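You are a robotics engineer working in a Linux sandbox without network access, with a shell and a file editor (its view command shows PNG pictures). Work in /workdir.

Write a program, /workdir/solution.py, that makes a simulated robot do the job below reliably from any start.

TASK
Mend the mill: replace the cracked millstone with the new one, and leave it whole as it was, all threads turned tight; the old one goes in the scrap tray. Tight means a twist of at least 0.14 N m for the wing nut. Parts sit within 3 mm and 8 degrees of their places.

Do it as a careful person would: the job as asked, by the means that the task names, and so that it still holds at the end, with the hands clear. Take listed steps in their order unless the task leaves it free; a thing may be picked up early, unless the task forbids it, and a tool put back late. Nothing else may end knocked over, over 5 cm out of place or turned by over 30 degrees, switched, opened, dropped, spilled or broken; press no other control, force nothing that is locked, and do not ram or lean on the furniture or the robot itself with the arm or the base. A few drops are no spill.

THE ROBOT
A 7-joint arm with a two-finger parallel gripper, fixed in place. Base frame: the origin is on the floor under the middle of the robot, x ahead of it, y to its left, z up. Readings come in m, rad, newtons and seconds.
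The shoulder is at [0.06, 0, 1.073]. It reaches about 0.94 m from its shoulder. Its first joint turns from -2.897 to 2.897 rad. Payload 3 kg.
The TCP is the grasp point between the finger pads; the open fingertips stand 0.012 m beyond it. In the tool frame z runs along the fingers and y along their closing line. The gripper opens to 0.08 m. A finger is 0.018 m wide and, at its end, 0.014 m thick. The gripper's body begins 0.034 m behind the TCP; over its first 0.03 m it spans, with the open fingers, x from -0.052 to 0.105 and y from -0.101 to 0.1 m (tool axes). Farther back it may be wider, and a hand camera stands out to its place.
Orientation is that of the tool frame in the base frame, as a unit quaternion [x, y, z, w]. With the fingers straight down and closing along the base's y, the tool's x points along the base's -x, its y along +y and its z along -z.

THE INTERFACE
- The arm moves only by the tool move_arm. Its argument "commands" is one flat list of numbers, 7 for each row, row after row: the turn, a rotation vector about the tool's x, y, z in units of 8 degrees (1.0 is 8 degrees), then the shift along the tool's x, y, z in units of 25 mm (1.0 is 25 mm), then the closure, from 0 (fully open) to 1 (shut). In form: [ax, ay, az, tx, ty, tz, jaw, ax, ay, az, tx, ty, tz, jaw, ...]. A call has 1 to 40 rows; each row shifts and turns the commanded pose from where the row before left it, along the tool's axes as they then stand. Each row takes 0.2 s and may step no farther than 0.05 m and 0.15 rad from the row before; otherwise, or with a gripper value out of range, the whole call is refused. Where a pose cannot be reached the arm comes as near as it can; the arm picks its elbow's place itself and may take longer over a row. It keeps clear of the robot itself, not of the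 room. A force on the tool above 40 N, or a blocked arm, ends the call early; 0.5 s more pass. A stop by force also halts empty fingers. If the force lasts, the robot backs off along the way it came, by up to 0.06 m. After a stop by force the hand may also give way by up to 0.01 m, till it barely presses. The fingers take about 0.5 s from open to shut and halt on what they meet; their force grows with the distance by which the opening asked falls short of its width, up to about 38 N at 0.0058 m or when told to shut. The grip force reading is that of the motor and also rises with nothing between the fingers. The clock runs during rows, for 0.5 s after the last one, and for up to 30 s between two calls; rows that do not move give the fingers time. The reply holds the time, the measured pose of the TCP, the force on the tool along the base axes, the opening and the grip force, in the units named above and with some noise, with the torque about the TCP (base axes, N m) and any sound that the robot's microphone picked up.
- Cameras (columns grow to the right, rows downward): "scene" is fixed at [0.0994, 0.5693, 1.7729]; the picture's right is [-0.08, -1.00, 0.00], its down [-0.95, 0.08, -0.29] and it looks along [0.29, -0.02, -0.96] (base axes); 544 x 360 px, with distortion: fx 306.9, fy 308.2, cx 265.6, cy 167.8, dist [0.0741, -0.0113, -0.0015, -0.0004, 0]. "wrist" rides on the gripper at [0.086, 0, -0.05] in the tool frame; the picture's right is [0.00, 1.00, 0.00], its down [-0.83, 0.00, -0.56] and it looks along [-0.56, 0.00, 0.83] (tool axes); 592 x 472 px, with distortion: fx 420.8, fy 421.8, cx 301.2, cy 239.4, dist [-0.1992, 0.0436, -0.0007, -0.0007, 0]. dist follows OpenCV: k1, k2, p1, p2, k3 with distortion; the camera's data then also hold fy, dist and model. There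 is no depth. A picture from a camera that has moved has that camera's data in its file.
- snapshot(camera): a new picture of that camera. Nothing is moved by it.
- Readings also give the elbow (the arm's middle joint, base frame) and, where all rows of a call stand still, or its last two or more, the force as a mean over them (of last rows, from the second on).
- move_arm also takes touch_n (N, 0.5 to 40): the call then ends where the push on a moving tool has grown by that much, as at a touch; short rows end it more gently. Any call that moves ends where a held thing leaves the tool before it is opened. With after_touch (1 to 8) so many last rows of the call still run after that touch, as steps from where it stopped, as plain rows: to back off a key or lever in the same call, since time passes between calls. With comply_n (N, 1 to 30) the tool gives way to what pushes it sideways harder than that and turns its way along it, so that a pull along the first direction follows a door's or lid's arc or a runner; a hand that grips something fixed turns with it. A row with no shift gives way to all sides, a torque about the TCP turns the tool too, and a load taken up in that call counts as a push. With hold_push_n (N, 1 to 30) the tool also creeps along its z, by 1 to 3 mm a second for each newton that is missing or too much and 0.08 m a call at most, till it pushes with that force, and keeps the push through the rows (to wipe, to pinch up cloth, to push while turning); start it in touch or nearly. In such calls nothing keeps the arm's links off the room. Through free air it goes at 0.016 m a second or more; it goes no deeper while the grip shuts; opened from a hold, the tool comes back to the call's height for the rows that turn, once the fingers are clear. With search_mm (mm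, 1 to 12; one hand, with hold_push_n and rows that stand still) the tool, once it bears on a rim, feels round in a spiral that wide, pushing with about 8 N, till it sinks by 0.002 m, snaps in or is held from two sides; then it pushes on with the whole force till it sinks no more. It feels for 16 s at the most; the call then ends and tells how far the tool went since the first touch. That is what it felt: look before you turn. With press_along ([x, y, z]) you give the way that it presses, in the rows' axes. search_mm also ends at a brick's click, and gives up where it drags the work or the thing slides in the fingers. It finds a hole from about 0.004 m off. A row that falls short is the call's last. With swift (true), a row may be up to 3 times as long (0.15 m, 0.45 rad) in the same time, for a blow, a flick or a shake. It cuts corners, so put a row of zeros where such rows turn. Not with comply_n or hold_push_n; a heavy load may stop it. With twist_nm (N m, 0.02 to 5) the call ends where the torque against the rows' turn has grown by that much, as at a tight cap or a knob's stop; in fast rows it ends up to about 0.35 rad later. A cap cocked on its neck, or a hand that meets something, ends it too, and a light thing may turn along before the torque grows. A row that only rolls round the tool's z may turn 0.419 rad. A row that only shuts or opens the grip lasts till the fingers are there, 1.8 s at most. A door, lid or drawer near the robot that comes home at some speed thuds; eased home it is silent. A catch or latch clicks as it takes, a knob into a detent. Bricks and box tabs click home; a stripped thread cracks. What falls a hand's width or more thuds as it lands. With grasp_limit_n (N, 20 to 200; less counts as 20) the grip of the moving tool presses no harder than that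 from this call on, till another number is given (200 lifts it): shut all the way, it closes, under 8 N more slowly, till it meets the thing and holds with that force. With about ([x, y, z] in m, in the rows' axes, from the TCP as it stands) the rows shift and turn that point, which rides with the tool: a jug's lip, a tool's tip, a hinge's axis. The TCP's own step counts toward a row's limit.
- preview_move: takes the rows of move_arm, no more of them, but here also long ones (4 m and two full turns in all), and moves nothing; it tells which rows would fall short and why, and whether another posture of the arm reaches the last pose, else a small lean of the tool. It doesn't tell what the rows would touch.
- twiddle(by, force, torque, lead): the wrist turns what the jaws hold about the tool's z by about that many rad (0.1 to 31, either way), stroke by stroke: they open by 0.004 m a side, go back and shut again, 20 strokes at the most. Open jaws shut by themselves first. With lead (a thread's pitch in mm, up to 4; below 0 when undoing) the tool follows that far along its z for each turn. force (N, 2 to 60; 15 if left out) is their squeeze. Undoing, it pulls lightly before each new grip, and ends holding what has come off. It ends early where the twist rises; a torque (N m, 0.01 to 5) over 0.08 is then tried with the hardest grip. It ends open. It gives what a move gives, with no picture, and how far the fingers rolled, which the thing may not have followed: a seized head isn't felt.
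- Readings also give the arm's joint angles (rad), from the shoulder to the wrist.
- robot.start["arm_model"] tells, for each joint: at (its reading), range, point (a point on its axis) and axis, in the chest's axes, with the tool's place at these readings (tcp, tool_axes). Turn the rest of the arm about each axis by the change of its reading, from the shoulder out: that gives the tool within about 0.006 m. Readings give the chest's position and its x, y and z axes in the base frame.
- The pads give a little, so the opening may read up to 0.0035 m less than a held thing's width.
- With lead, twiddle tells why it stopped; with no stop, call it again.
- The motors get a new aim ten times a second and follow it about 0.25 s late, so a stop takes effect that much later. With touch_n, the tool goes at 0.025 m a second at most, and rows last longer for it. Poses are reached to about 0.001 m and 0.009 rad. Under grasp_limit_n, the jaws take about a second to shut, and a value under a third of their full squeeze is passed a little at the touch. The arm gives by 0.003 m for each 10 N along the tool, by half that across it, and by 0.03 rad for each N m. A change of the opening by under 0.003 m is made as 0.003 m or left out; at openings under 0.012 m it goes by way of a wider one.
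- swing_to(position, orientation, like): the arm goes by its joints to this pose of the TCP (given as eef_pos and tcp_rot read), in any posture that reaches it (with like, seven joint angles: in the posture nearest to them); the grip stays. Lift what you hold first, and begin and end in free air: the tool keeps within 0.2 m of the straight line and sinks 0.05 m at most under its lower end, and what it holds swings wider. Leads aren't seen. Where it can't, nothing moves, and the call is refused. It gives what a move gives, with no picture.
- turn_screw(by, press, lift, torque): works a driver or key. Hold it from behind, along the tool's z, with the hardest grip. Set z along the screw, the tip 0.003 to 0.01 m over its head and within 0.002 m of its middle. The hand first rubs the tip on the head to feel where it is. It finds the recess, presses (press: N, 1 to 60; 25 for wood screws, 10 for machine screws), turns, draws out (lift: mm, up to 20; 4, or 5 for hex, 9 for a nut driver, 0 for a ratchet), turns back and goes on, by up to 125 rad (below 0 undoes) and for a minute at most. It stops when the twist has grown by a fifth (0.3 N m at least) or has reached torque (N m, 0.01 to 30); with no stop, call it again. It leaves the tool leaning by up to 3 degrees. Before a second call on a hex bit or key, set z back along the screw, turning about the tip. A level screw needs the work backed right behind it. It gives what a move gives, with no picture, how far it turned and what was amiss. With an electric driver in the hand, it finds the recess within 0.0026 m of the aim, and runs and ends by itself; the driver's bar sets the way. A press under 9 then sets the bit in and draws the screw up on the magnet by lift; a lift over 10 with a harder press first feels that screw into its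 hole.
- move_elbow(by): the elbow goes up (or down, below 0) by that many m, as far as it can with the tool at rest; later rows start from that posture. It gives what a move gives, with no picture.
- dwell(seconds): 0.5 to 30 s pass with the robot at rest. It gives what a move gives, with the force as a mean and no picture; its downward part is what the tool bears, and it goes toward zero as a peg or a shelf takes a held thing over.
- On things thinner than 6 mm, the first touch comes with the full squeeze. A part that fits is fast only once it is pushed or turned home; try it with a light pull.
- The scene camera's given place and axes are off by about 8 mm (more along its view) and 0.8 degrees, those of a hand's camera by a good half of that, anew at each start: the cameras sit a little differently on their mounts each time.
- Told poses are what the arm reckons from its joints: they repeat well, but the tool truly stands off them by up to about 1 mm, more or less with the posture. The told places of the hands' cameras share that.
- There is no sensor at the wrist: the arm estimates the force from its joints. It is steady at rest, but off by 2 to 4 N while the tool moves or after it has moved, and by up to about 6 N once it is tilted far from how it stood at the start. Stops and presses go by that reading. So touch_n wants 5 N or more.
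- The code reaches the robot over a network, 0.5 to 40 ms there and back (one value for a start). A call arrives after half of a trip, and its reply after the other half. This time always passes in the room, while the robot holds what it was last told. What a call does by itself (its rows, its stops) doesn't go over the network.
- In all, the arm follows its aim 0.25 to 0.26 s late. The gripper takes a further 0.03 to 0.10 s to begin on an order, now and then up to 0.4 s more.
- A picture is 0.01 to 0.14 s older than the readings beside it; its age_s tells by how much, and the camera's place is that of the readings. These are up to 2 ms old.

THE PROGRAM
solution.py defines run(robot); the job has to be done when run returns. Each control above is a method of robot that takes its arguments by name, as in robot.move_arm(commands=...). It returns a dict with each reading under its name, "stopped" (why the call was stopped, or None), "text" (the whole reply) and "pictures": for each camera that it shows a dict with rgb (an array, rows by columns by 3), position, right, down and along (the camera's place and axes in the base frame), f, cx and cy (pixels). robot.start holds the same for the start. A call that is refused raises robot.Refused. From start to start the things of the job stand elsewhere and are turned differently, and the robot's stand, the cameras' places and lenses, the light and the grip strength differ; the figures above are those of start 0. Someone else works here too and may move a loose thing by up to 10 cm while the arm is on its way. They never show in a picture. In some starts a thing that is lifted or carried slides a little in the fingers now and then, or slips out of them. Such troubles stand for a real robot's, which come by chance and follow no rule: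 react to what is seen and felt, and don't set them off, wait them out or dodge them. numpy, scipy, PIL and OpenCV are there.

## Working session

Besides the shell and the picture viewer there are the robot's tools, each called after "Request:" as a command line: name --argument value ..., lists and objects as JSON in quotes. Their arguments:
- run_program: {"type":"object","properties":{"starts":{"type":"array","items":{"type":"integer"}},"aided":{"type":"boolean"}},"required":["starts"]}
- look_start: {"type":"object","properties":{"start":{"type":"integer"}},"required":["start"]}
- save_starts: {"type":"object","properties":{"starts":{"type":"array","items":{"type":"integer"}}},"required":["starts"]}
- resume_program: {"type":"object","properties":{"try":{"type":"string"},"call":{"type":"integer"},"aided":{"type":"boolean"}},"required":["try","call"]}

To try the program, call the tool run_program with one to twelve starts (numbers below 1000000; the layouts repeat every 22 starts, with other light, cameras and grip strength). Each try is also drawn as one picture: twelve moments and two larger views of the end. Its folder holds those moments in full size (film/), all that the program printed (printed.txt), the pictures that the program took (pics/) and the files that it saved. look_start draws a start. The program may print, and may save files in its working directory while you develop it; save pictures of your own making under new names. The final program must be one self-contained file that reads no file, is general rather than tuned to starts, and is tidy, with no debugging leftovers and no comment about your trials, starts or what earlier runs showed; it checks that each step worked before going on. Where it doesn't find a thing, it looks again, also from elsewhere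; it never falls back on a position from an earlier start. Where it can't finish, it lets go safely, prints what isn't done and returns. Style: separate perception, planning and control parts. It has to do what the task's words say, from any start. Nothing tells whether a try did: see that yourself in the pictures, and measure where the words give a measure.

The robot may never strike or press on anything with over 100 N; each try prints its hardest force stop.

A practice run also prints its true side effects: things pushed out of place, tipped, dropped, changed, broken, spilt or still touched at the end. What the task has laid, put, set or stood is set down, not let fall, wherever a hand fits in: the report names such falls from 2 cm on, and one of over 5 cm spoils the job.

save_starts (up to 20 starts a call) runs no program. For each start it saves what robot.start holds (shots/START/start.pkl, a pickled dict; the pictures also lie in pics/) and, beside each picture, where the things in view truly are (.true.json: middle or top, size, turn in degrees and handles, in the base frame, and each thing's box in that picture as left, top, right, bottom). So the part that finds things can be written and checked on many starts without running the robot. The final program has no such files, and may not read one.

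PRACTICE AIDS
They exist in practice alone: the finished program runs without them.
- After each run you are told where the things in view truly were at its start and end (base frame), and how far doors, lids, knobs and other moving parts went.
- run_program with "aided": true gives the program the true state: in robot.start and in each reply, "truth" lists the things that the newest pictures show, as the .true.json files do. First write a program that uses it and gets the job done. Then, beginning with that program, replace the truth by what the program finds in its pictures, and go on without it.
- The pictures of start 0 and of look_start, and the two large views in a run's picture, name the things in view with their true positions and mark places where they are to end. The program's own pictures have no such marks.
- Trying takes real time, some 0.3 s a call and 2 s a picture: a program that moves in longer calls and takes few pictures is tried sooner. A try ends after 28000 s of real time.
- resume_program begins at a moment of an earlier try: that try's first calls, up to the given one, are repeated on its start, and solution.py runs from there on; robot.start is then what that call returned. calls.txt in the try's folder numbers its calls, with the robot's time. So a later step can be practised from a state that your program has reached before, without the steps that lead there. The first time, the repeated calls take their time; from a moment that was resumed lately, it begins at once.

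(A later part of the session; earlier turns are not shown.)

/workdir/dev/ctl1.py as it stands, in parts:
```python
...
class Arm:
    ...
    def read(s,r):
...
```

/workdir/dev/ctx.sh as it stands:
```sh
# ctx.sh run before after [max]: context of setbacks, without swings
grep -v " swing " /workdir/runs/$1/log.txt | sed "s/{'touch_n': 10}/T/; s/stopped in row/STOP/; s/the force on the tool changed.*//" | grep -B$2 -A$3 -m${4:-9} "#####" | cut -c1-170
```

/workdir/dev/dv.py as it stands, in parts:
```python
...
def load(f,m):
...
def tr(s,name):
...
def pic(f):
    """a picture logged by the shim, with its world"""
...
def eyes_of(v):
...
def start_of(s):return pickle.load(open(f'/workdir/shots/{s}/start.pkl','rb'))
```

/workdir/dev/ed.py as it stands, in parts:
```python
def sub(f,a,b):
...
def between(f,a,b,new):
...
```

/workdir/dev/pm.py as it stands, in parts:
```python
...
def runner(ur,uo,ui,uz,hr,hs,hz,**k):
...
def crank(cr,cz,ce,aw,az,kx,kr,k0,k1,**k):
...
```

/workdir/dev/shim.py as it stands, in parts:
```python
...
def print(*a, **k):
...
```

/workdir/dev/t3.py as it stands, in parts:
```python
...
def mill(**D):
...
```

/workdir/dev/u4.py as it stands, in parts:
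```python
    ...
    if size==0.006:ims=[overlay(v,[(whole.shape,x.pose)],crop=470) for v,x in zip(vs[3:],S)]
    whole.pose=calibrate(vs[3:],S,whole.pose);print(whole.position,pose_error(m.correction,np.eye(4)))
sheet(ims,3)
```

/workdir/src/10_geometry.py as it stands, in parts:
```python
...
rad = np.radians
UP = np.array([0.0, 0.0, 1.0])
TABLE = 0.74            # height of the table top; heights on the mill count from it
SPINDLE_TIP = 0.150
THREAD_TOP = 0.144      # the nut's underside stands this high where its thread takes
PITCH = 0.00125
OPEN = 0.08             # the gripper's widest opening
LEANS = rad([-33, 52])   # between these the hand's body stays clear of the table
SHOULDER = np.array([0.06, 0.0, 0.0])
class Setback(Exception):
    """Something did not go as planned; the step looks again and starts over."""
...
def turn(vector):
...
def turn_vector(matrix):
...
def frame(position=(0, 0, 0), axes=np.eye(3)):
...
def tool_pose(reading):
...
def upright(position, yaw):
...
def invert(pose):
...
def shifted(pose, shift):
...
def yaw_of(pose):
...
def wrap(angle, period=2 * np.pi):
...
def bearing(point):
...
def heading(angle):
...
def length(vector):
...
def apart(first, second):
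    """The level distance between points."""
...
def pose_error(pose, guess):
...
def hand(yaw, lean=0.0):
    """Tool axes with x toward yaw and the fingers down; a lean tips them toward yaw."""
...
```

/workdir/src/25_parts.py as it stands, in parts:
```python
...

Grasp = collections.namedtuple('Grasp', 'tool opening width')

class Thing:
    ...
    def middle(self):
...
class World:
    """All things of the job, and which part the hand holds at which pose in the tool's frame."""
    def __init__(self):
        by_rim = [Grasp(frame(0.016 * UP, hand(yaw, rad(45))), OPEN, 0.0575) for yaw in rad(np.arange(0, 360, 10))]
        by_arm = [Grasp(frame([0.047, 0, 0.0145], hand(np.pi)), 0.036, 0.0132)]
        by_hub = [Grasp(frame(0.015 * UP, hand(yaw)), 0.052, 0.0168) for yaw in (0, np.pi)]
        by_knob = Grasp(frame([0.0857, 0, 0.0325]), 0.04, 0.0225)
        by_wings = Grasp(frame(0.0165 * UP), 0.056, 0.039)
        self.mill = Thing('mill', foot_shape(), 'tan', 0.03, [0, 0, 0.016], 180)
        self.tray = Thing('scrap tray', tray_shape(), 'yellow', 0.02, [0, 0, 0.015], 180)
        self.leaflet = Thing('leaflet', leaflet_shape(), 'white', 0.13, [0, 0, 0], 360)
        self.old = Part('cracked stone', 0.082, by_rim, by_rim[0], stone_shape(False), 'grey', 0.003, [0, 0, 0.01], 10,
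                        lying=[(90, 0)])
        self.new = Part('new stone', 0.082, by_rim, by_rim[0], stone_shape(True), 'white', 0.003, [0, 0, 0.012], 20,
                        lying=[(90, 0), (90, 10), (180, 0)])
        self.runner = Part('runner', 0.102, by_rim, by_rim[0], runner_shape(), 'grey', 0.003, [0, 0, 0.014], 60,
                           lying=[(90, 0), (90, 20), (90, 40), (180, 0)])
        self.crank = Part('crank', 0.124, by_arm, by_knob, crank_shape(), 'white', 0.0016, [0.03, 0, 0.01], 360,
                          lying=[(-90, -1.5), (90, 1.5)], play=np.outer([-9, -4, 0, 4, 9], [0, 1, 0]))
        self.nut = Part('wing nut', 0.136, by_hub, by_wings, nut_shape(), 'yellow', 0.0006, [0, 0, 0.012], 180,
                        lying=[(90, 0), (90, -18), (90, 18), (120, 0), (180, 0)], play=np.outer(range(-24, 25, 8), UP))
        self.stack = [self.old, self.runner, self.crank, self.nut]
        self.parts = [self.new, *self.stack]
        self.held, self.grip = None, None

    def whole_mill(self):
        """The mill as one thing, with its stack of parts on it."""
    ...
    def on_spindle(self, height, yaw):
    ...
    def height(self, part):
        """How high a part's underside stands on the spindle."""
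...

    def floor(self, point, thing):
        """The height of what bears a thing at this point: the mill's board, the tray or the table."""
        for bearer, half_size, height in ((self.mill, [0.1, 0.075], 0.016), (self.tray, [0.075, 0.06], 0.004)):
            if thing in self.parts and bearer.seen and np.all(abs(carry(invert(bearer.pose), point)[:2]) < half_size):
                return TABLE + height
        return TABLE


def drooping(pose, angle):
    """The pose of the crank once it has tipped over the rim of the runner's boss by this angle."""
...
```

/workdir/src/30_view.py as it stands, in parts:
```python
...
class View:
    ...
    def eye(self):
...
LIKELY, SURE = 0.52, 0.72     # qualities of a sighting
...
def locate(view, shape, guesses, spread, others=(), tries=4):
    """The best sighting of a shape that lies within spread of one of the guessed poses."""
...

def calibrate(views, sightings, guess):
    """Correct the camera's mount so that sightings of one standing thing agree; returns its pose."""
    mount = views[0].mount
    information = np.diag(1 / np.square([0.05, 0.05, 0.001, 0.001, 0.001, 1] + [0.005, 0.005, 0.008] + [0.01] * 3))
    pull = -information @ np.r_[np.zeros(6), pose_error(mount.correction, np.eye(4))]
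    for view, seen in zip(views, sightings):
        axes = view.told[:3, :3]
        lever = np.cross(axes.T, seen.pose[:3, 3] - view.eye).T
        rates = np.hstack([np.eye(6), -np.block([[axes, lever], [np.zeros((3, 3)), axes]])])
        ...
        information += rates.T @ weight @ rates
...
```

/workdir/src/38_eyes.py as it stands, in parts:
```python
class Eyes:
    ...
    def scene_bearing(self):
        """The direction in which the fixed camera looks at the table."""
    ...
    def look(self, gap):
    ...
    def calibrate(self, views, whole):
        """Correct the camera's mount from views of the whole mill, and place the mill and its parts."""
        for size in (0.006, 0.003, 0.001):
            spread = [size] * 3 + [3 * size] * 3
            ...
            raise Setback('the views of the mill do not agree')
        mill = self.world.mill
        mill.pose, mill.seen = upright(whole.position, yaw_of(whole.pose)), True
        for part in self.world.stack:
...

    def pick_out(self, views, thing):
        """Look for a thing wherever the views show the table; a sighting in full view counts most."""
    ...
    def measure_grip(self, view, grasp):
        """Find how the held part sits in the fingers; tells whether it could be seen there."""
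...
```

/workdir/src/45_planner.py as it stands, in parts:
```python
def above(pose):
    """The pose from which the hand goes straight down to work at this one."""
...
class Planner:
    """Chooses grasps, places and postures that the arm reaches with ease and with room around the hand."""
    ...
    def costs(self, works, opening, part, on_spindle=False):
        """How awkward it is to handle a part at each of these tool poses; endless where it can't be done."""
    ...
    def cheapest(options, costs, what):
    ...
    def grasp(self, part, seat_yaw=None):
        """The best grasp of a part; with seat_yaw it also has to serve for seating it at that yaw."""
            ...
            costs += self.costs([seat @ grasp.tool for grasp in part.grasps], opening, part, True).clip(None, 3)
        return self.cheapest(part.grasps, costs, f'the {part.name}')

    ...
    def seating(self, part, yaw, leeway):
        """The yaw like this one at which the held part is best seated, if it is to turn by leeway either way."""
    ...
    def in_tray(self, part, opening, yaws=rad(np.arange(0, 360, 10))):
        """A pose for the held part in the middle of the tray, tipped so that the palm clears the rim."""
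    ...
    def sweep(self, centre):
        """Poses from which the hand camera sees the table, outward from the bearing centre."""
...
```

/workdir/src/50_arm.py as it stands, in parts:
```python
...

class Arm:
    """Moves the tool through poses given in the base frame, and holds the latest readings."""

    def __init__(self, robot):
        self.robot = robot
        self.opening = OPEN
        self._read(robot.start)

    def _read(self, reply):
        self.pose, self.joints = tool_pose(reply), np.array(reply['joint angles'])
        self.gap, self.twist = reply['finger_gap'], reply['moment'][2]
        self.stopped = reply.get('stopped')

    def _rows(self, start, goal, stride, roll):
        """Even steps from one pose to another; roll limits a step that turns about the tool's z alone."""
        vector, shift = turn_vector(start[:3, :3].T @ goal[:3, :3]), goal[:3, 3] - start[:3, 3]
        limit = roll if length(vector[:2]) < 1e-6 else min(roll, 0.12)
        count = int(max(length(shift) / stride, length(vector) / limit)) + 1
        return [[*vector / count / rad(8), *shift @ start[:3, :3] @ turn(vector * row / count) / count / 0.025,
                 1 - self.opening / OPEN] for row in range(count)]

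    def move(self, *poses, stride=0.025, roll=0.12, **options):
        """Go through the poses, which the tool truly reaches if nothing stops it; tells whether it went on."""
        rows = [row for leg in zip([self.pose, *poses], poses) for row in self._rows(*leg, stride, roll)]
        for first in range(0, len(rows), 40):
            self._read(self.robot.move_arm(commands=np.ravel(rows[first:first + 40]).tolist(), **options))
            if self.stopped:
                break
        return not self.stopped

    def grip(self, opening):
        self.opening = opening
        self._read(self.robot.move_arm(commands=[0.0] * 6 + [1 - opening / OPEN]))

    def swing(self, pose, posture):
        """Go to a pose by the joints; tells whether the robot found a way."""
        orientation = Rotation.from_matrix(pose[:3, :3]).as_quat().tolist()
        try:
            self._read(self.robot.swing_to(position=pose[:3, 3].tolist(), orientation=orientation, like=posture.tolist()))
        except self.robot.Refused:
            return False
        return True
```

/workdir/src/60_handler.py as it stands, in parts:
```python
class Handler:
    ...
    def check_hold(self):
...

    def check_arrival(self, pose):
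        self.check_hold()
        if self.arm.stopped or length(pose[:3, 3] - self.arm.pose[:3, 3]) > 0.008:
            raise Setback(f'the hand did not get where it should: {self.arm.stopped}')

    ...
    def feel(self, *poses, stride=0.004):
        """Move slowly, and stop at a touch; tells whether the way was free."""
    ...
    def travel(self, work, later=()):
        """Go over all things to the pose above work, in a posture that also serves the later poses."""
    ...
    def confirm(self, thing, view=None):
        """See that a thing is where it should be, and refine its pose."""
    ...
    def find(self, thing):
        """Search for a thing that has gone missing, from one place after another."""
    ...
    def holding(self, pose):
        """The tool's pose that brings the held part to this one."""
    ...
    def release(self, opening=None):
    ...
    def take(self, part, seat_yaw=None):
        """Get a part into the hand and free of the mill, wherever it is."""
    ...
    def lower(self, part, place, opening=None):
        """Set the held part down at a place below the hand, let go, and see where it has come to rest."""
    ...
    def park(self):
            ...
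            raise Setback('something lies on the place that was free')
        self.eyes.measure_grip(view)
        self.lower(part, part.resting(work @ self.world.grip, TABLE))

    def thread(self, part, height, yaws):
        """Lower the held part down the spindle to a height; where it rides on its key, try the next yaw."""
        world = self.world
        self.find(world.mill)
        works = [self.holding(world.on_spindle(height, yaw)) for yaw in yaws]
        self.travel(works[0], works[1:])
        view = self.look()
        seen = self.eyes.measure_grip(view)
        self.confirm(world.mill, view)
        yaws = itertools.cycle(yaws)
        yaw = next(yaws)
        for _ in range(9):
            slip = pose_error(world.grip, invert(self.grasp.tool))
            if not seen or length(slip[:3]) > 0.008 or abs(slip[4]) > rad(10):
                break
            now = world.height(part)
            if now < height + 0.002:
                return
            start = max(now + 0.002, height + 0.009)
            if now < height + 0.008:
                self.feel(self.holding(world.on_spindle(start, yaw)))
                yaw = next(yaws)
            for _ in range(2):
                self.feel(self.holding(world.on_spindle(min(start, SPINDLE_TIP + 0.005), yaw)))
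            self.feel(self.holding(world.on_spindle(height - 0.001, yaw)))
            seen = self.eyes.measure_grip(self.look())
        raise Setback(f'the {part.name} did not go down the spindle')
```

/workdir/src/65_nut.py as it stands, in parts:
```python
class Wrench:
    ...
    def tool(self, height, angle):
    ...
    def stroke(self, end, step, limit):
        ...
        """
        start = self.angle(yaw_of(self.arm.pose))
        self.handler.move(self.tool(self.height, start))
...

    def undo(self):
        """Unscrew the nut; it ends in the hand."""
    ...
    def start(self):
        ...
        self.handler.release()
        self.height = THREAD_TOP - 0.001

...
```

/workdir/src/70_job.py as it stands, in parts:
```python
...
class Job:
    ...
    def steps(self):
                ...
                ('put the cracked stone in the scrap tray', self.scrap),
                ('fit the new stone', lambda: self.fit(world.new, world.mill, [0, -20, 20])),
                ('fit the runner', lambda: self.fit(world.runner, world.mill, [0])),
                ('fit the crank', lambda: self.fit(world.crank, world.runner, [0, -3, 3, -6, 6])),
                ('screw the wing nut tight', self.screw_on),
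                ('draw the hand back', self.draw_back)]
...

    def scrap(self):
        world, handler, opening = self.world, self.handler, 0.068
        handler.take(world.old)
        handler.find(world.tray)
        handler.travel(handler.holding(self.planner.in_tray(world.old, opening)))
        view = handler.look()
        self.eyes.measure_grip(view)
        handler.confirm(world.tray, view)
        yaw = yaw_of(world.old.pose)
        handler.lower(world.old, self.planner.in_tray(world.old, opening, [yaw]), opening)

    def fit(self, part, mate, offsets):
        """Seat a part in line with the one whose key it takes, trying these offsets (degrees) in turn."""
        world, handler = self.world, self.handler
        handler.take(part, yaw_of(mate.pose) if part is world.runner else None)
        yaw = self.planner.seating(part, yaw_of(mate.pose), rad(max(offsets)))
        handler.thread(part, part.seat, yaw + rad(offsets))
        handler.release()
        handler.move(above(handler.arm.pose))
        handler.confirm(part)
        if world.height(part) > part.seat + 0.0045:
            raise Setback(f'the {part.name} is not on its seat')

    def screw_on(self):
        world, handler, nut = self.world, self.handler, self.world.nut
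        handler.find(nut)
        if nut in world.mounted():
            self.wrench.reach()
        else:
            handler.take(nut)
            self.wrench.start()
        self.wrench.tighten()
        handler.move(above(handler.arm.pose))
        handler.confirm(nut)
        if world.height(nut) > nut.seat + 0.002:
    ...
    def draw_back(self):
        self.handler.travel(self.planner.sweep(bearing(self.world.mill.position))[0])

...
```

```bash
cd /workdir; for s in 1 3 5; do echo "-- $s"; python - <<E
import pickle,glob,re
for f in sorted(glob.glob('runs/027_start$s/*.pkl'))[-14:]:
    t={x['name']:x for x in pickle.load(open(f,'rb'))['truth']}
    print(f[-7:],[(n[:6],t[n]['yaw'],t[n].get('tilt'),t[n]['centre'][2]) for n in ('seed mill foot','new millstone','runner stone','mill crank','wing nut') if n in t])
E
done; awk '/^c630 /,0' runs/027_start5/log.txt | grep -v " swing " | sed "s/{'touch_n': 10}/T/; s/stopped in row/STOP/; s/the force on the tool changed.*//; s/move_//; s/ q3 [-0-9.]*//" | cut -c1-140 | tail -75
```

```text
-- 1
043.pkl [('seed m', -70.0, 0, 0.815), ('new mi', -68.0, 0, 0.832), ('runner', -69.0, 0, 0.856), ('mill c', -12.0, 0, 0.764), ('wing n', -3.0, 0, 0.752)]
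044.pkl [('seed m', -70.0, 0, 0.815), ('new mi', -68.0, 0, 0.832), ('runner', -69.0, 0, 0.856), ('mill c', -12.0, 0, 0.764), ('wing n', -3.0, 0, 0.752)]
045.pkl [('seed m', -70.0, 0, 0.815), ('new mi', -68.0, 0, 0.832), ('runner', -69.0, 0, 0.856), ('mill c', -69.0, 1, 0.94), ('wing n', -3.0, 0, 0.752)]
046.pkl [('seed m', -70.0, 0, 0.815), ('new mi', -68.0, 0, 0.832), ('runner', -69.0, 0, 0.856), ('mill c', -69.0, 2, 0.888), ('wing n', -3.0, 0, 0.752)]
047.pkl [('seed m', -70.0, 0, 0.815), ('new mi', -68.0, 0, 0.832), ('runner', -69.0, 0, 0.856), ('mill c', -69.0, 13, 0.883), ('wing n', -3.0, 0, 0.752)]
048.pkl [('seed m', -70.0, 0, 0.815), ('new mi', -68.0, 0, 0.832), ('runner', -69.0, 0, 0.856), ('mill c', -69.0, 13, 0.883), ('wing n', -3.0, 0, 0.752)]
049.pkl [('seed m', -70.0, 0, 0.815), ('new mi', -68.0, 0, 0.832), ('runner', -69.0, 0, 0.856), ('mill c', -69.0, 13, 0.883), ('wing n', -3.0, 0, 0.752)]
050.pkl [('seed m', -70.0, 0, 0.815), ('new mi', -68.0, 0, 0.832), ('runner', -69.0, 0, 0.856), ('mill c', -69.0, 13, 0.883), ('wing n', 4.0, 0, 0.929)]
051.pkl [('seed m', -70.0, 0, 0.815), ('new mi', -68.0, 0, 0.832), ('runner', -69.0, 0, 0.856), ('mill c', -69.0, 13, 0.883), ('wing n', 0.0, 0, 0.896)]
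052.pkl [('seed m', -70.0, 0, 0.815), ('new mi', -68.0, 0, 0.832), ('runner', -69.0, 0, 0.856), ('mill c', -69.0, 12, 0.883), ('wing n', -152.0, 0, 0.894)]
053.pkl [('seed m', -70.0, 0, 0.815), ('new mi', -68.0, 0, 0.832), ('runner', -69.0, 0, 0.856), ('mill c', -69.0, 12, 0.883), ('wing n', -152.0, 0, 0.894)]
054.pkl [('seed m', -70.0, 0, 0.815), ('new mi', -68.0, 0, 0.832), ('runner', -69.0, 0, 0.856), ('mill c', -72.0, 10, 0.883), ('wing n', 28.0, 0, 0.892)]
055.pkl [('seed m', -70.0, 0, 0.815), ('new mi', -68.0, 0, 0.832), ('runner', -69.0, 0, 0.856), ('mill c', -72.0, 10, 0.883), ('wing n', 28.0, 0, 0.892)]
056.pkl [('seed m', -73.0, 0, 0.815), ('new mi', -71.0, 0, 0.832), ('runner', -72.0, 0, 0.856), ('mill c', -81.0, 1, 0.887), ('wing n', -3.0, 0, 0.888)]
-- 3
040.pkl [('seed m', 19.0, 0, 0.815), ('new mi', 79.0, 0, 0.832), ('runner', -100.0, 0, 0.856), ('mill c', 42.0, 0, 0.764), ('wing n', -27.0, 0, 0.752)]
041.pkl [('seed m', 19.0, 0, 0.815), ('new mi', 79.0, 0, 0.832), ('runner', -100.0, 0, 0.856), ('mill c', 42.0, 0, 0.764), ('wing n', -27.0, 0, 0.752)]
042.pkl [('seed m', 19.0, 0, 0.815), ('new mi', 79.0, 0, 0.832), ('runner', -100.0, 0, 0.856), ('mill c', 20.0, 1, 0.94), ('wing n', -27.0, 0, 0.752)]
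043.pkl [('seed m', 19.0, 0, 0.815), ('new mi', 79.0, 0, 0.832), ('runner', -100.0, 0, 0.856), ('mill c', 20.0, 0, 0.888), ('wing n', -27.0, 0, 0.752)]
044.pkl [('seed m', 19.0, 0, 0.815), ('new mi', 79.0, 0, 0.832), ('runner', -100.0, 0, 0.856), ('mill c', 21.0, 12, 0.883), ('wing n', -27.0, 0, 0.752)]
045.pkl [('seed m', 19.0, 0, 0.815), ('new mi', 79.0, 0, 0.832), ('runner', -100.0, 0, 0.856), ('mill c', 21.0, 12, 0.883), ('wing n', -27.0, 0, 0.752)]
046.pkl [('seed m', 19.0, 0, 0.815), ('new mi', 79.0, 0, 0.832), ('runner', -100.0, 0, 0.856), ('mill c', 21.0, 12, 0.883), ('wing n', -27.0, 0, 0.752)]
047.pkl [('seed m', 19.0, 0, 0.815), ('new mi', 79.0, 0, 0.832), ('runner', -100.0, 0, 0.856), ('mill c', 21.0, 12, 0.883), ('wing n', 8.0, 0, 0.928)]
048.pkl [('seed m', 19.0, 0, 0.815), ('new mi', 79.0, 0, 0.832), ('runner', -100.0, 0, 0.856), ('mill c', 21.0, 12, 0.883), ('wing n', 7.0, 0, 0.896)]
049.pkl [('seed m', 19.0, 0, 0.815), ('new mi', 80.0, 0, 0.832), ('runner', 6.0, 0, 0.856), ('mill c', 130.0, 7, 0.884), ('wing n', -147.0, 0, 0.89)]
050.pkl [('seed m', 19.0, 0, 0.815), ('new mi', 80.0, 0, 0.832), ('runner', 6.0, 0, 0.856), ('mill c', 130.0, 7, 0.884), ('wing n', -147.0, 0, 0.89)]
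051.pkl [('seed m', 19.0, 0, 0.815), ('new mi', 80.0, 0, 0.832), ('runner', 6.0, 0, 0.856), ('mill c', 124.0, 3, 0.886), ('wing n', -150.0, 0, 0.889)]
052.pkl [('seed m', 19.0, 0, 0.815), ('new mi', 80.0, 0, 0.832), ('runner', 6.0, 0, 0.856), ('mill c', 124.0, 3, 0.886), ('wing n', -150.0, 0, 0.889)]
053.pkl [('seed m', 19.0, 0, 0.815), ('new mi', 80.0, 0, 0.832), ('runner', 6.0, 0, 0.856), ('mill c', 123.0, 1, 0.887), ('wing n', 6.0, 0, 0.888)]
-- 5
060.pkl [('seed m', -78.0, 0, 0.815), ('new mi', 42.0, 0, 0.832), ('runner', -78.0, 0, 0.856), ('mill c', -78.0, 12, 0.883), ('wing n', 3.0, 0, 0.752)]
061.pkl [('seed m', -78.0, 0, 0.815), ('new mi', 42.0, 0, 0.832), ('runner', -78.0, 0, 0.856), ('mill c', -78.0, 12, 0.883), ('wing n', 3.0, 0, 0.752)]
062.pkl [('seed m', -78.0, 0, 0.815), ('new mi', 42.0, 0, 0.832), ('runner', -78.0, 0, 0.856), ('mill c', -78.0, 12, 0.883), ('wing n', 3.0, 0, 0.752)]
063.pkl [('seed m', -78.0, 0, 0.815), ('new mi', 42.0, 0, 0.832), ('runner', -78.0, 0, 0.856), ('mill c', -78.0, 12, 0.883), ('wing n', -13.0, 0, 0.927)]
064.pkl [('seed m', -78.0, 0, 0.815), ('new mi', 42.0, 0, 0.832), ('runner', -78.0, 0, 0.856), ('mill c', -78.0, 12, 0.883), ('wing n', -13.0, 1, 0.901)]
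065.pkl [('seed m', -78.0, 0, 0.815), ('new mi', 42.0, 0, 0.832), ('runner', -78.0, 0, 0.856), ('mill c', -78.0, 12, 0.883), ('wing n', -13.0, 1, 0.901)]
066.pkl [('seed m', -78.0, 0, 0.815), ('new mi', 42.0, 0, 0.832), ('runner', -78.0, 0, 0.856), ('mill c', -78.0, 12, 0.883), ('wing n', -12.0, 0, 0.896)]
067.pkl [('seed m', -78.0, 0, 0.815), ('new mi', 42.0, 0, 0.832), ('runner', -78.0, 0, 0.856), ('mill c', -78.0, 12, 0.883), ('wing n', -155.0, 0, 0.894)]
068.pkl [('seed m', -78.0, 0, 0.815), ('new mi', 42.0, 0, 0.832), ('runner', -78.0, 0, 0.856), ('mill c', -78.0, 12, 0.883), ('wing n', -155.0, 0, 0.894)]
069.pkl [('seed m', -78.0, 0, 0.815), ('new mi', 51.0, 0, 0.832), ('runner', 42.0, 0, 0.856), ('mill c', 35.0, 5, 0.885), ('wing n', 18.0, 0, 0.89)]
070.pkl [('seed m', -78.0, 0, 0.815), ('new mi', 51.0, 0, 0.832), ('runner', 42.0, 0, 0.856), ('mill c', 35.0, 5, 0.885), ('wing n', 18.0, 0, 0.89)]
071.pkl [('seed m', -78.0, 0, 0.815), ('new mi', 51.0, 0, 0.832), ('runner', 42.0, 0, 0.856), ('mill c', 33.0, 2, 0.887), ('wing n', 10.0, 0, 0.889)]
072.pkl [('seed m', -78.0, 0, 0.815), ('new mi', 51.0, 0, 0.832), ('runner', 42.0, 0, 0.856), ('mill c', 33.0, 2, 0.887), ('wing n', 10.0, 0, 0.889)]
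073.pkl [('seed m', -80.0, 0, 0.815), ('new mi', 49.0, 0, 0.832), ('runner', 40.0, 0, 0.856), ('mill c', 31.0, 1, 0.887), ('wing n', -14.0, 0, 0.888)]
c677 t872.3 10T p[741.0 371.2 891.2] g51.8 F[0, 1, -1] Mz0.07 q7 -2.79  
c678 pic 070
      SEE wing nut q0.80 [741.1 370.7 877.0] yaw[18.2] tilt[0.1] ERR [0.1 -0.3 -0.8] yaw [0.2] truetilt 0  
c679 t873.7 1T p[741.5 370.5 892.4] g51.8 F[0, 0, -1] Mz-0.10 q7 -2.80  
c680 t874.4 1 p[740.4 370.4 891.4] g51.8 F[0, 0, -1] Mz-0.16 q7 -2.80  
c681 t875.3 1 p[740.5 370.4 891.8] g17.1 F[0, 0, 0] Mz-0.10 q7 -2.80  
c682 t876.2 2 p[740.5 370.6 891.7] g17.1 F[-5, 1, 0] Mz-0.09 q7 -2.62  
c683 t877.3 2 p[740.5 370.7 891.7] g17.1 F[-6, 0, 0] Mz-0.04 q7 -2.44  
c684 t878.2 2 p[740.6 370.8 891.6] g17.1 F[-6, 3, -1] Mz0.04 q7 -2.28  
c685 t879.1 2 p[740.7 370.9 891.6] g17.1 F[-7, 4, -1] Mz-0.05 q7 -2.10  
c686 t880.1 2 p[740.8 370.8 891.4] g17.1 F[-7, 6, -1] Mz-0.12 q7 -1.92  
c687 t881.0 2 p[740.9 370.9 891.4] g17.1 F[-6, 7, -3] Mz-0.03 q7 -1.75  
c688 t881.9 2 p[741.1 370.8 891.4] g17.1 F[-7, 9, -2] Mz0.02 q7 -1.58  
c689 t882.9 2 p[741.3 370.6 891.4] g17.1 F[-6, 9, -3] Mz0.02 q7 -1.40  
c690 t883.8 2 p[742.1 367.8 891.6] g16.0 F[-4, 6, -5] Mz0.01 q7 -1.23  
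c691 t884.9 2 p[741.6 367.7 891.6] g16.0 F[-7, 0, -2] Mz-0.03 q7 -1.05  
c692 t885.8 2 p[741.2 367.8 891.7] g16.0 F[-8, -2, -2] Mz0.04 q7 -0.87  
c693 t886.7 2 p[741.1 368.1 891.9] g16.0 F[-12, -8, -1] Mz-0.09 q7 -0.70  
c694 t887.6 2 p[742.0 368.4 892.4] g16.0 F[-13, -12, 0] Mz0.10 q7 -0.53  
c695 t888.5 2 p[741.7 368.8 892.3] g16.0 F[-13, -12, 2] Mz-0.04 q7 -0.35  
c696 t889.5 2 p[741.5 369.9 891.7] g16.0 F[-13, -15, 2] Mz-0.16 q7 -0.17  
c697 t890.5 2 p[741.2 370.2 891.5] g16.0 F[-13, -12, 2] Mz-0.13 q7 -0.01  
c698 t891.4 2 p[740.8 370.2 891.5] g16.0 F[-13, -13, 3] Mz-0.03 q7 0.17  
c699 t892.3 2 p[741.2 370.6 891.6] g16.0 F[-13, -11, 1] Mz-0.05 q7 0.35  
c700 t893.2 2 p[741.1 370.9 891.4] g16.0 F[-14, -11, 3] Mz-0.07 q7 0.52  
c701 t894.1 2 p[741.0 371.2 891.3] g16.0 F[-13, -9, 2] Mz-0.11 q7 0.70  
c702 t895.9 1 p[740.5 370.9 891.0] g52.0 F[1, -1, -1] Mz-0.03 q7 0.70  
c703 t898.2 9 p[744.0 373.7 891.7] g52.0 F[0, 0, -2] Mz-0.05 q7 -2.27  
c704 t898.9 1 p[741.1 369.6 891.9] g52.0 F[0, 0, -1] Mz-0.09 q7 -2.27  
c705 t900.0 1 p[741.2 370.4 890.6] g16.0 F[1, 4, -1] Mz-0.06 q7 -2.27  
c706 t901.0 2 p[741.2 370.5 890.5] g16.0 F[0, 4, -1] Mz-0.02 q7 -2.09  
c707 t901.9 2 p[741.3 370.5 890.5] g16.0 F[3, 7, -3] Mz0.03 q7 -1.92  
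c708 t902.8 2 p[741.2 370.6 890.5] g16.0 F[4, 8, -3] Mz-0.01 q7 -1.75  
c709 t903.7 2 p[741.3 370.6 890.5] g16.0 F[4, 9, -7] Mz0.04 q7 -1.57  
c710 t904.7 2 p[741.0 370.1 890.5] g16.0 F[4, 8, -8] Mz-0.04 q7 -1.40  
c711 t905.8 2 p[741.0 370.1 890.4] g16.0 F[4, 8, -7] Mz-0.09 q7 -1.22  
c712 t906.9 2 p[741.1 369.5 890.5] g16.0 F[5, 9, -10] Mz0.01 q7 -1.04  
c713 t907.9 2 p[741.1 369.3 890.5] g16.0 F[2, 7, -11] Mz0.02 q7 -0.87  
c714 t908.8 2 p[741.1 369.3 890.6] g16.0 F[4, 6, -12] Mz0.13 q7 -0.70  
c715 t909.7 2 p[741.1 369.3 890.6] g16.0 F[2, 4, -12] Mz0.06 q7 -0.52  
c716 t910.6 2 p[741.2 369.3 890.6] g16.0 F[3, 2, -13] Mz-0.01 q7 -0.35  
c717 t911.5 2 p[741.2 369.2 890.6] g16.0 F[-3, 0, -16] Mz-0.05 q7 -0.17  
c718 t912.2 1 p[741.2 369.3 890.7] g16.0 F[-2, -2, -19] Mz0.17 q7 0.01  
c719 t913.1 2 p[741.2 369.4 891.1] g16.0 F[-4, -3, -18] Mz0.02 q7 0.18  
c720 t914.1 2 p[741.6 369.5 892.1] g16.0 F[-3, -5, -17] Mz-0.19 q7 0.35  
c721 t915.0 2 p[741.3 369.4 892.1] g16.0 F[-3, -6, -15] Mz0.02 q7 0.53  
c722 t915.9 2 p[741.5 369.5 892.3] g16.0 F[-5, -6, -15] Mz0.08 q7 0.70  
c723 t917.6 1 p[741.7 369.4 892.8] g52.0 F[0, 0, -1] Mz0.07 q7 0.70  
c724 t920.0 9 p[741.6 374.4 899.2] g52.0 F[0, 0, 0] Mz0.05 q7 -2.27  
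##### screw the wing nut tight: the hand did not get where it should: None
c725 t921.5 5 p[726.4 365.3 989.4] g52.0 F[1, -2, -2] Mz0.12 q7 -2.27  
c727 t924.0 3 p[742.1 369.8 930.0] g52.0 F[0, -1, 0] Mz-0.05 q7 -2.40  
c728 t924.8 1 p[741.9 369.6 929.9] g52.0 F[0, -1, 0] Mz-0.05 q7 -2.40  
c729 pic 071
      SEE wing nut q0.88 [740.8 370.1 875.7] yaw[-170.1] tilt[0.1] ERR [0.8 0.1 -1.1] yaw [-0.1] truetilt 0  
c730 t926.5 4 p[740.1 369.9 929.5] g52.0 F[0, 0, 0] Mz0.06 q7 -2.79  
c731 t929.1 10T p[741.2 370.4 891.2] g52.0 F[1, 0, 0] Mz0.05 q7 -2.78  
c732 pic 072
      SEE wing nut q0.86 [741.1 369.9 875.5] yaw[-170.0] tilt[0.1] ERR [1.1 -0.1 -1.3] yaw [0.0] truetilt 0  
c733 t930.5 1T p[741.2 370.1 890.1] g52.0 F[0, 0, 0] Mz-0.03 q7 -2.78  
c734 t931.2 1 p[741.2 369.9 890.7] g52.0 F[0, -1, 0] Mz-0.09 q7 -2.79  
c735 t932.1 1 p[741.2 369.6 890.6] g17.1 F[0, -2, -1] Mz-0.10 q7 -2.79  
c736 t933.0 2 p[741.0 369.6 890.6] g17.1 F[0, -1, 0] Mz-0.03 q7 -2.60  
c737 t934.0 2 p[741.4 369.5 890.7] g16.4 F[1, -4, -2] Mz-0.13 q7 -2.43  
c738 t934.9 2 p[741.6 369.4 890.8] g16.0 F[0, -6, -1] Mz0.07 q7 -2.27  
c739 t935.8 2 p[741.4 369.4 890.8] g16.0 F[0, -7, -3] Mz0.25 q7 -2.08  
c740 t936.7 2 p[740.7 369.9 890.9] g16.6 F[2, -6, -4] Mz0.08 q7 -1.91  
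c741 t937.6 2 p[740.7 371.1 891.0] g17.6 F[-2, -6, -5] Mz0.98 q7 -1.75  
c742 t939.4 1 p[740.6 371.3 891.1] g52.4 F[0, 0, -1] Mz-0.09 q7 -1.77  
c743 t940.3 2 p[741.4 371.9 933.2] g52.4 F[0, 0, -1] Mz-0.10 q7 -1.76  
c744 pic 073
      SEE wing nut q0.88 [740.6 371.7 876.1] yaw[165.9] tilt[0.2] ERR [0.6 -0.4 0.3] yaw [-0.1] truetilt 0  
===== draw the hand back
c745 t942.1 4 p[726.7 364.4 989.9] g52.4 F[0, 0, -1] Mz-0.20 q7 -1.76  
##### The mill is mended.
```

```bash
cd /workdir; cat > /tmp/e.py <<'E'
exec(open('/workdir/dev/ed.py').read())
# --- calibration
between('src/38_eyes.py',"        for size in (0.006","        mill = self.world.mill\n",'''        for size in (0.009, 0.005, 0.002, 0.001):
            sightings = [(view, locate(view, whole.shape, [whole.pose], [size] * 3 + [3 * size] * 3)) for view in views]
            sightings = [(view, seen) for view, seen in sightings if seen.quality >= LIKELY]
            if len(sightings) < 3:
                raise Setback('the mill is not where it was first seen')
            whole.pose = calibrate(self.mount, sightings, whole.pose)
        if sum(length(seen.pose[:3, 3] - whole.position) < 0.002 for _, seen in sightings) < len(views):
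            raise Setback('the views of the mill do not agree')
''')
sub('src/30_view.py',"def calibrate(views, sightings, guess):","def calibrate(mount, sightings, guess):")
sub('src/30_view.py',"so that sightings of one standing thing agree; returns its pose.\"\"\"\n    mount = views[0].mount\n","so that sightings (view, seen) of one thing agree; returns its pose.\"\"\"\n")
sub('src/30_view.py',"for view, seen in zip(views, sightings):","for view, seen in sightings:")
# --- grasps
sub('src/25_parts.py',"Grasp = collections.namedtuple('Grasp', 'tool opening width')","Grasp = collections.namedtuple('Grasp', 'tool opening width cost', defaults=[0.0])")
sub('src/25_parts.py',"by_arm = [Grasp(frame([0.047, 0, 0.0145], hand(np.pi)), 0.036, 0.0132)]","by_arm = [Grasp(frame([0.047, 0, 0.0145], hand(np.pi, -lean)), 0.036, 0.0132, 2 * lean) for lean in rad([0, 13, 26])]")
sub('src/25_parts.py',"frame(0.015 * UP, hand(yaw)), 0.052","frame(0.016 * UP, hand(yaw)), 0.06")
sub('src/45_planner.py',"""        return self.cheapest(part.grasps, costs, f'the {part.name}')""","""        return self.cheapest(part.grasps, costs + [grasp.cost for grasp in part.grasps], f'the {part.name}')""")
# --- arm
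between('src/50_arm.py',"class Arm:",None,'''class Arm:
    """Moves the tool through poses given in the base frame, and holds the latest readings.

    aim is the pose that the robot was last told to hold; its rows count from there.
    """

    def __init__(self, robot):
        self.robot = robot
        self.opening = OPEN
        self._read(robot.start, tool_pose(robot.start))

    def _read(self, reply, aim):
        self.pose, self.joints = tool_pose(reply), np.array(reply['joint angles'])
        self.gap, self.twist = reply['finger_gap'], reply['moment'][2]
        self.stopped = reply.get('stopped')
        self.aim = self.pose if self.stopped else aim

    def reckon(self):
        """With nothing pushing on the hand, its pose shows whether the robot has given up the aim."""
        error = pose_error(self.pose, self.aim)
        if length(error[:3]) > 0.0015 or length(error[3:]) > 0.012:
            self.aim = self.pose

    def _rows(self, start, goal, stride, roll):
        """Even steps from one pose to another; roll limits a step that only turns about the tool's z."""
        vector, shift = turn_vector(start[:3, :3].T @ goal[:3, :3]), goal[:3, 3] - start[:3, 3]
        limit = roll if length(vector[:2]) < 1e-6 and length(shift) < 0.001 else min(roll, 0.12)
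        count = int(max(length(shift) / stride, length(vector) / limit)) + 1
        return [[*vector / count / rad(8), *shift @ start[:3, :3] @ turn(vector * row / count) / count / 0.025,
                 1 - self.opening / OPEN] for row in range(count)]

    def move(self, *poses, stride=0.025, roll=0.12, **options):
        """Go through the poses; tells whether nothing stopped the tool."""
        rows = [row for leg in zip([self.aim, *poses], poses) for row in self._rows(*leg, stride, roll)]
        for first in range(0, len(rows), 40):
            self._read(self.robot.move_arm(commands=np.ravel(rows[first:first + 40]).tolist(), **options), poses[-1])
            if self.stopped:
                break
        return not self.stopped

    def grip(self, opening):
        self.opening = opening
        self._read(self.robot.move_arm(commands=[0.0] * 6 + [1 - opening / OPEN]), self.aim)

    def swing(self, pose, posture):
        """Go to a pose by the joints; tells whether the robot found a way."""
        orientation = Rotation.from_matrix(pose[:3, :3]).as_quat().tolist()
        try:
            reply = self.robot.swing_to(position=pose[:3, 3].tolist(), orientation=orientation, like=posture.tolist())
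        except self.robot.Refused:
            return False
        self._read(reply, pose)
        return True


''')
sub('src/60_handler.py',"""    def check_arrival(self, pose):
        self.check_hold()
""","""    def check_arrival(self, pose):
        self.arm.reckon()
        self.check_hold()
""")
sub('src/60_handler.py',"""        self.eyes.measure_grip(view)
""","""        self.eyes.measure_grip(view, self.grasp)
""")
between('src/60_handler.py',"    def thread(",None,'''    def thread(self, part, height, yaws):
        """Lower the held part down the spindle to a height.

        Where it lands on the tip, try a little to the side; where it rides on its key, try the next yaw.
        """
        world = self.world
        self.find(world.mill)
        works = [self.holding(world.on_spindle(height, yaw)) for yaw in yaws]
        self.travel(works[0], works[1:])
        view = self.look()
        seen = self.eyes.measure_grip(view, self.grasp)
        self.confirm(world.mill, view)
        yaws = itertools.cycle(yaws)
        yaw, aside = next(yaws), np.zeros(3)
        for attempt in range(12):
            slip = pose_error(world.grip, invert(self.grasp.tool))
            if not seen or length(slip[:3]) > 0.008 or abs(slip[4]) > rad(10):
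                break
            now = world.height(part)
            if now < height + 0.002:
                return yaw
            start = min(max(now + 0.003, height + 0.009), SPINDLE_TIP + 0.004)
            if attempt and now > SPINDLE_TIP - 0.005:
                self.feel(shifted(self.arm.aim, (start - now) * UP))
                aside = (0.0008 + 0.0001 * attempt) * heading(2.4 * attempt)
            elif now < height + 0.008:
                self.feel(self.holding(world.on_spindle(start, yaw)))
                yaw = next(yaws)
            for level in (start, start, height - 0.001):
                self.feel(shifted(self.holding(world.on_spindle(level, yaw)), aside))
            seen = self.eyes.measure_grip(self.look(), self.grasp)
        raise Setback(f'the {part.name} did not go down the spindle')


''')
# --- wrench
between('src/65_nut.py',"        start = self.angle(yaw_of(self.arm.pose))","    def undo(",'''        start = self.angle(yaw_of(self.arm.aim))
        self.handler.move(self.tool(self.height, start))
        self.twists.append(self.arm.twist)
        self.arm.grip(0)
        if abs(self.arm.gap - self.handler.grasp.width) > 0.005:
            self.give_up('the fingers missed the wing nut')
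        angles = np.linspace(start, end, int(abs(end - start) / step) + 2)
        for before, angle in zip(angles, angles[1:]):
            self.height = max(self.height + (angle - before) * PITCH / (2 * np.pi), self.nut.seat)
            if not self.arm.move(self.tool(self.height, angle), roll=0.25) or self.arm.gap < 0.002:
                self.give_up('the fingers lost the wing nut')
            self.nut.pose = self.arm.pose @ invert(self.handler.grasp.tool)
            if np.sign(start - end) * (self.arm.twist - np.median(self.twists)) > limit:
                self.arm.grip(self.handler.grasp.opening)
                return False
            self.twists.append(self.arm.twist)
        return True

    def give_up(self, reason):
        self.arm.grip(self.handler.grasp.opening)
        self.nut.seen = False
        raise Setback(reason)

    def wind_back(self, end):
        """Open the fingers and turn the empty hand back to the angle end."""
        self.arm.grip(self.handler.grasp.opening)
        angles = np.linspace(self.angle(yaw_of(self.arm.aim)), end, 3)
        self.handler.move(*[self.tool(self.height, angle) for angle in angles], roll=0.3)

    def is_loose(self):
        """Whether the gripped nut follows a light pull."""
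        aim, start = self.arm.aim, self.arm.pose
        self.arm.move(shifted(aim, 0.004 * UP), stride=0.002)
        rise = self.arm.pose[2, 3] - start[2, 3]
        self.arm.move(aim, stride=0.002)
        return rise > 0.0025

''')
sub('src/65_nut.py',"self.height = THREAD_TOP - 0.001","self.height = THREAD_TOP")
# --- job
between('src/70_job.py',"                ('fit the new stone'","                ('screw the",'''                ('fit the new stone', lambda: self.fit(world.new, [0, -20, 20])),
                ('fit the runner', lambda: self.fit(world.runner, [0])),
                ('fit the crank', lambda: self.fit(world.crank, [0, 3, -3])),
''')
between('src/70_job.py',"    def scrap(self)","    def screw_on",'''    def scrap(self):
        world, handler, opening = self.world, self.handler, 0.068
        handler.find(world.old)
        if world.scrapped():
            return
        handler.take(world.old)
        handler.find(world.tray)
        handler.travel(handler.holding(self.planner.in_tray(world.old, opening)))
        view = handler.look()
        self.eyes.measure_grip(view, handler.grasp)
        handler.confirm(world.tray, view)
        yaw = yaw_of(world.old.pose)
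        handler.lower(world.old, self.planner.in_tray(world.old, opening, [yaw]), opening)
        if not world.scrapped():
            raise Setback('the cracked stone is not in the tray')

    def fit(self, part, offsets):
        """Seat a part in line with the mill, trying these offsets (degrees) in turn till its key takes."""
        world, handler = self.world, self.handler
        yaw = yaw_of(world.mill.pose)
        if part is world.crank:
            yaw += wrap(yaw_of(world.runner.pose) - yaw, world.runner.symmetry)
        handler.take(part, None if part is world.new else yaw)
        yaws = self.planner.seating(part, yaw, rad(max(offsets))) + rad(offsets)
        handler.thread(part, part.seat, yaws)
        if part is world.crank:
            handler.feel(handler.holding(world.on_spindle(part.seat, yaw + CRANK_LEAD)))
        handler.release()
        handler.move(above(handler.arm.pose))
        handler.confirm(part)
        if world.height(part) > part.seat + 0.0045:
            raise Setback(f'the {part.name} is not on its seat')

''')
sub('src/60_handler.py',"                return yaw\n","                return\n")
sub('src/70_job.py',"self.planner.sweep(bearing(self.world.mill.position))[0])","self.planner.sweep(self.eyes.scene_bearing())[0])")
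sub('src/10_geometry.py',"OPEN = 0.08 ","CRANK_LEAD = rad(6)     # the nut drags the crank back by about this much as it gets tight\nOPEN = 0.08 ")
sub('src/25_parts.py',"    def floor(self","""    def scrapped(self):
        return self.floor(self.old.middle, self.old) == TABLE + 0.004 and self.old.middle[2] < TABLE + 0.04

    def floor(self""")
sub('dev/u4.py',"whole.pose=calibrate(vs[3:],S,whole.pose)","whole.pose=calibrate(m,list(zip(vs[3:],S)),whole.pose)")
E
python /tmp/e.py; cat > dev/v7.py <<'E'
exec(open('/workdir/dev/dv.py').read())
for r in ['027_start%d'%i for i in range(1,7)]:
    s=int(r.split('start')[1])
    vs=[pic(f'/workdir/runs/{r}/{i:03d}.pkl') for i in range(8)];m=vs[0].mount
    for v in vs:v.mount=m
    w=vs[0].world;e=eyes_of(vs[0]);whole=w.whole_mill();t=time.time();e.pick_out(vs[:3],whole);e.calibrate(vs[3:],whole)
    print(r,w.mill.position-tr(s,'seed mill foot')['centre'],pose_error(m.correction,np.eye(4)),time.time()-t)
E
OMP_NUM_THREADS=1 python dev/v7.py; cat > dev/v8.py <<'E'
exec(open('/workdir/dev/dv.py').read())
for s in range(20):
    w=World();x=tr(s,'seed mill foot');c=tr(s,'mill crank');P=Planner(start_of(s),w)
    w.mill.pose,w.mill.seen=upright([*x['centre'][:2],TABLE],rad(c['yaw'])),True
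    y=rad(c['yaw']);out=[]
    for d in (13,0):
        pose=drooping(w.on_spindle(w.crank.seat,y),rad(d));out.append(P.costs([pose@g.tool for g in w.crank.grasps],0.036,w.crank,True).round(2))
    print(s,'%.3f %4.0f'%(apart(w.mill.position,SHOULDER),np.degrees(wrap(y-bearing(w.mill.position)))),*out)
E
OMP_NUM_THREADS=1 python dev/v8.py
```

```text
027_start1 [-0.0017  0.0027 -0.0743] [ 0.0047 -0.0021 -0.0009  0.0066  0.0001 -0.0005] 9.565693616867065
027_start2 [-0.0008  0.0002 -0.0752] [-0.0009  0.0034  0.0043 -0.0066  0.0038 -0.0062] 8.738890409469604
027_start3 [-0.0003  0.0005 -0.0747] [ 0.0004 -0.0038  0.0028 -0.0043 -0.0001  0.0006] 8.546421527862549
027_start4 [-0.0002  0.0003 -0.0755] [ 0.0063  0.0009 -0.0056 -0.0066  0.0055 -0.0001] 17.34073781967163
027_start5 [ 0.0014 -0.0005 -0.0745] [-0.0032  0.0016  0.0017 -0.0067  0.0055 -0.0032] 9.070024967193604
027_start6 [ 0.0002 -0.0004 -0.0753] [-0.0045  0.0087  0.0025  0.0006 -0.0028 -0.0021] 9.79103708267212
0 0.669  -92 [0.18 0.18 0.23] [0.18 0.23 0.33]
1 0.759 -116 [0.25 0.33 0.45] [0.33 0.45 0.56]
2 0.633  -19 [0.18 0.18 0.2 ] [0.18 0.2  0.32]
3 0.670  -30 [0.18 0.18 0.18] [0.18 0.18 0.25]
4 0.800  -86 [ inf 1.24 0.32] [1.08 0.32 0.28]
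5 0.775 -107 [0.19 0.25 0.3 ] [0.25 0.3  0.43]
6 0.707  -93 [0.18 0.18 0.23] [0.18 0.23 0.3 ]
7 0.599 -128 [0.38 0.73 0.89] [0.73 0.89 0.95]
8 0.713  -78 [0.18 0.18 0.18] [0.18 0.18 0.22]
9 0.517  -49 [0.18 0.18 0.24] [0.18 0.23 0.26]
10 0.620  -99 [0.18 0.19 0.28] [0.19 0.28 0.45]
11 0.492  -79 [0.18 0.19 0.21] [0.18 0.2  0.51]
12 0.564  -72 [0.18 0.18 0.18] [0.18 0.18 0.28]
13 0.647 -111 [0.19 0.28 0.44] [0.28 0.44 0.57]
14 0.738 -127 [0.35 0.52 0.71] [0.52 0.71 0.81]
15 0.779  -76 [ inf 0.23 0.18] [0.22 0.18 0.18]
16 0.720 -116 [0.24 0.33 0.45] [0.33 0.45 0.56]
17 0.573 -115 [0.2  0.38 0.7 ] [0.38 0.7  0.8 ]
18 0.700  -98 [0.18 0.19 0.25] [0.19 0.25 0.36]
19 0.529  -21 [0.18 0.18 0.3 ] [0.18 0.28 0.48]
```

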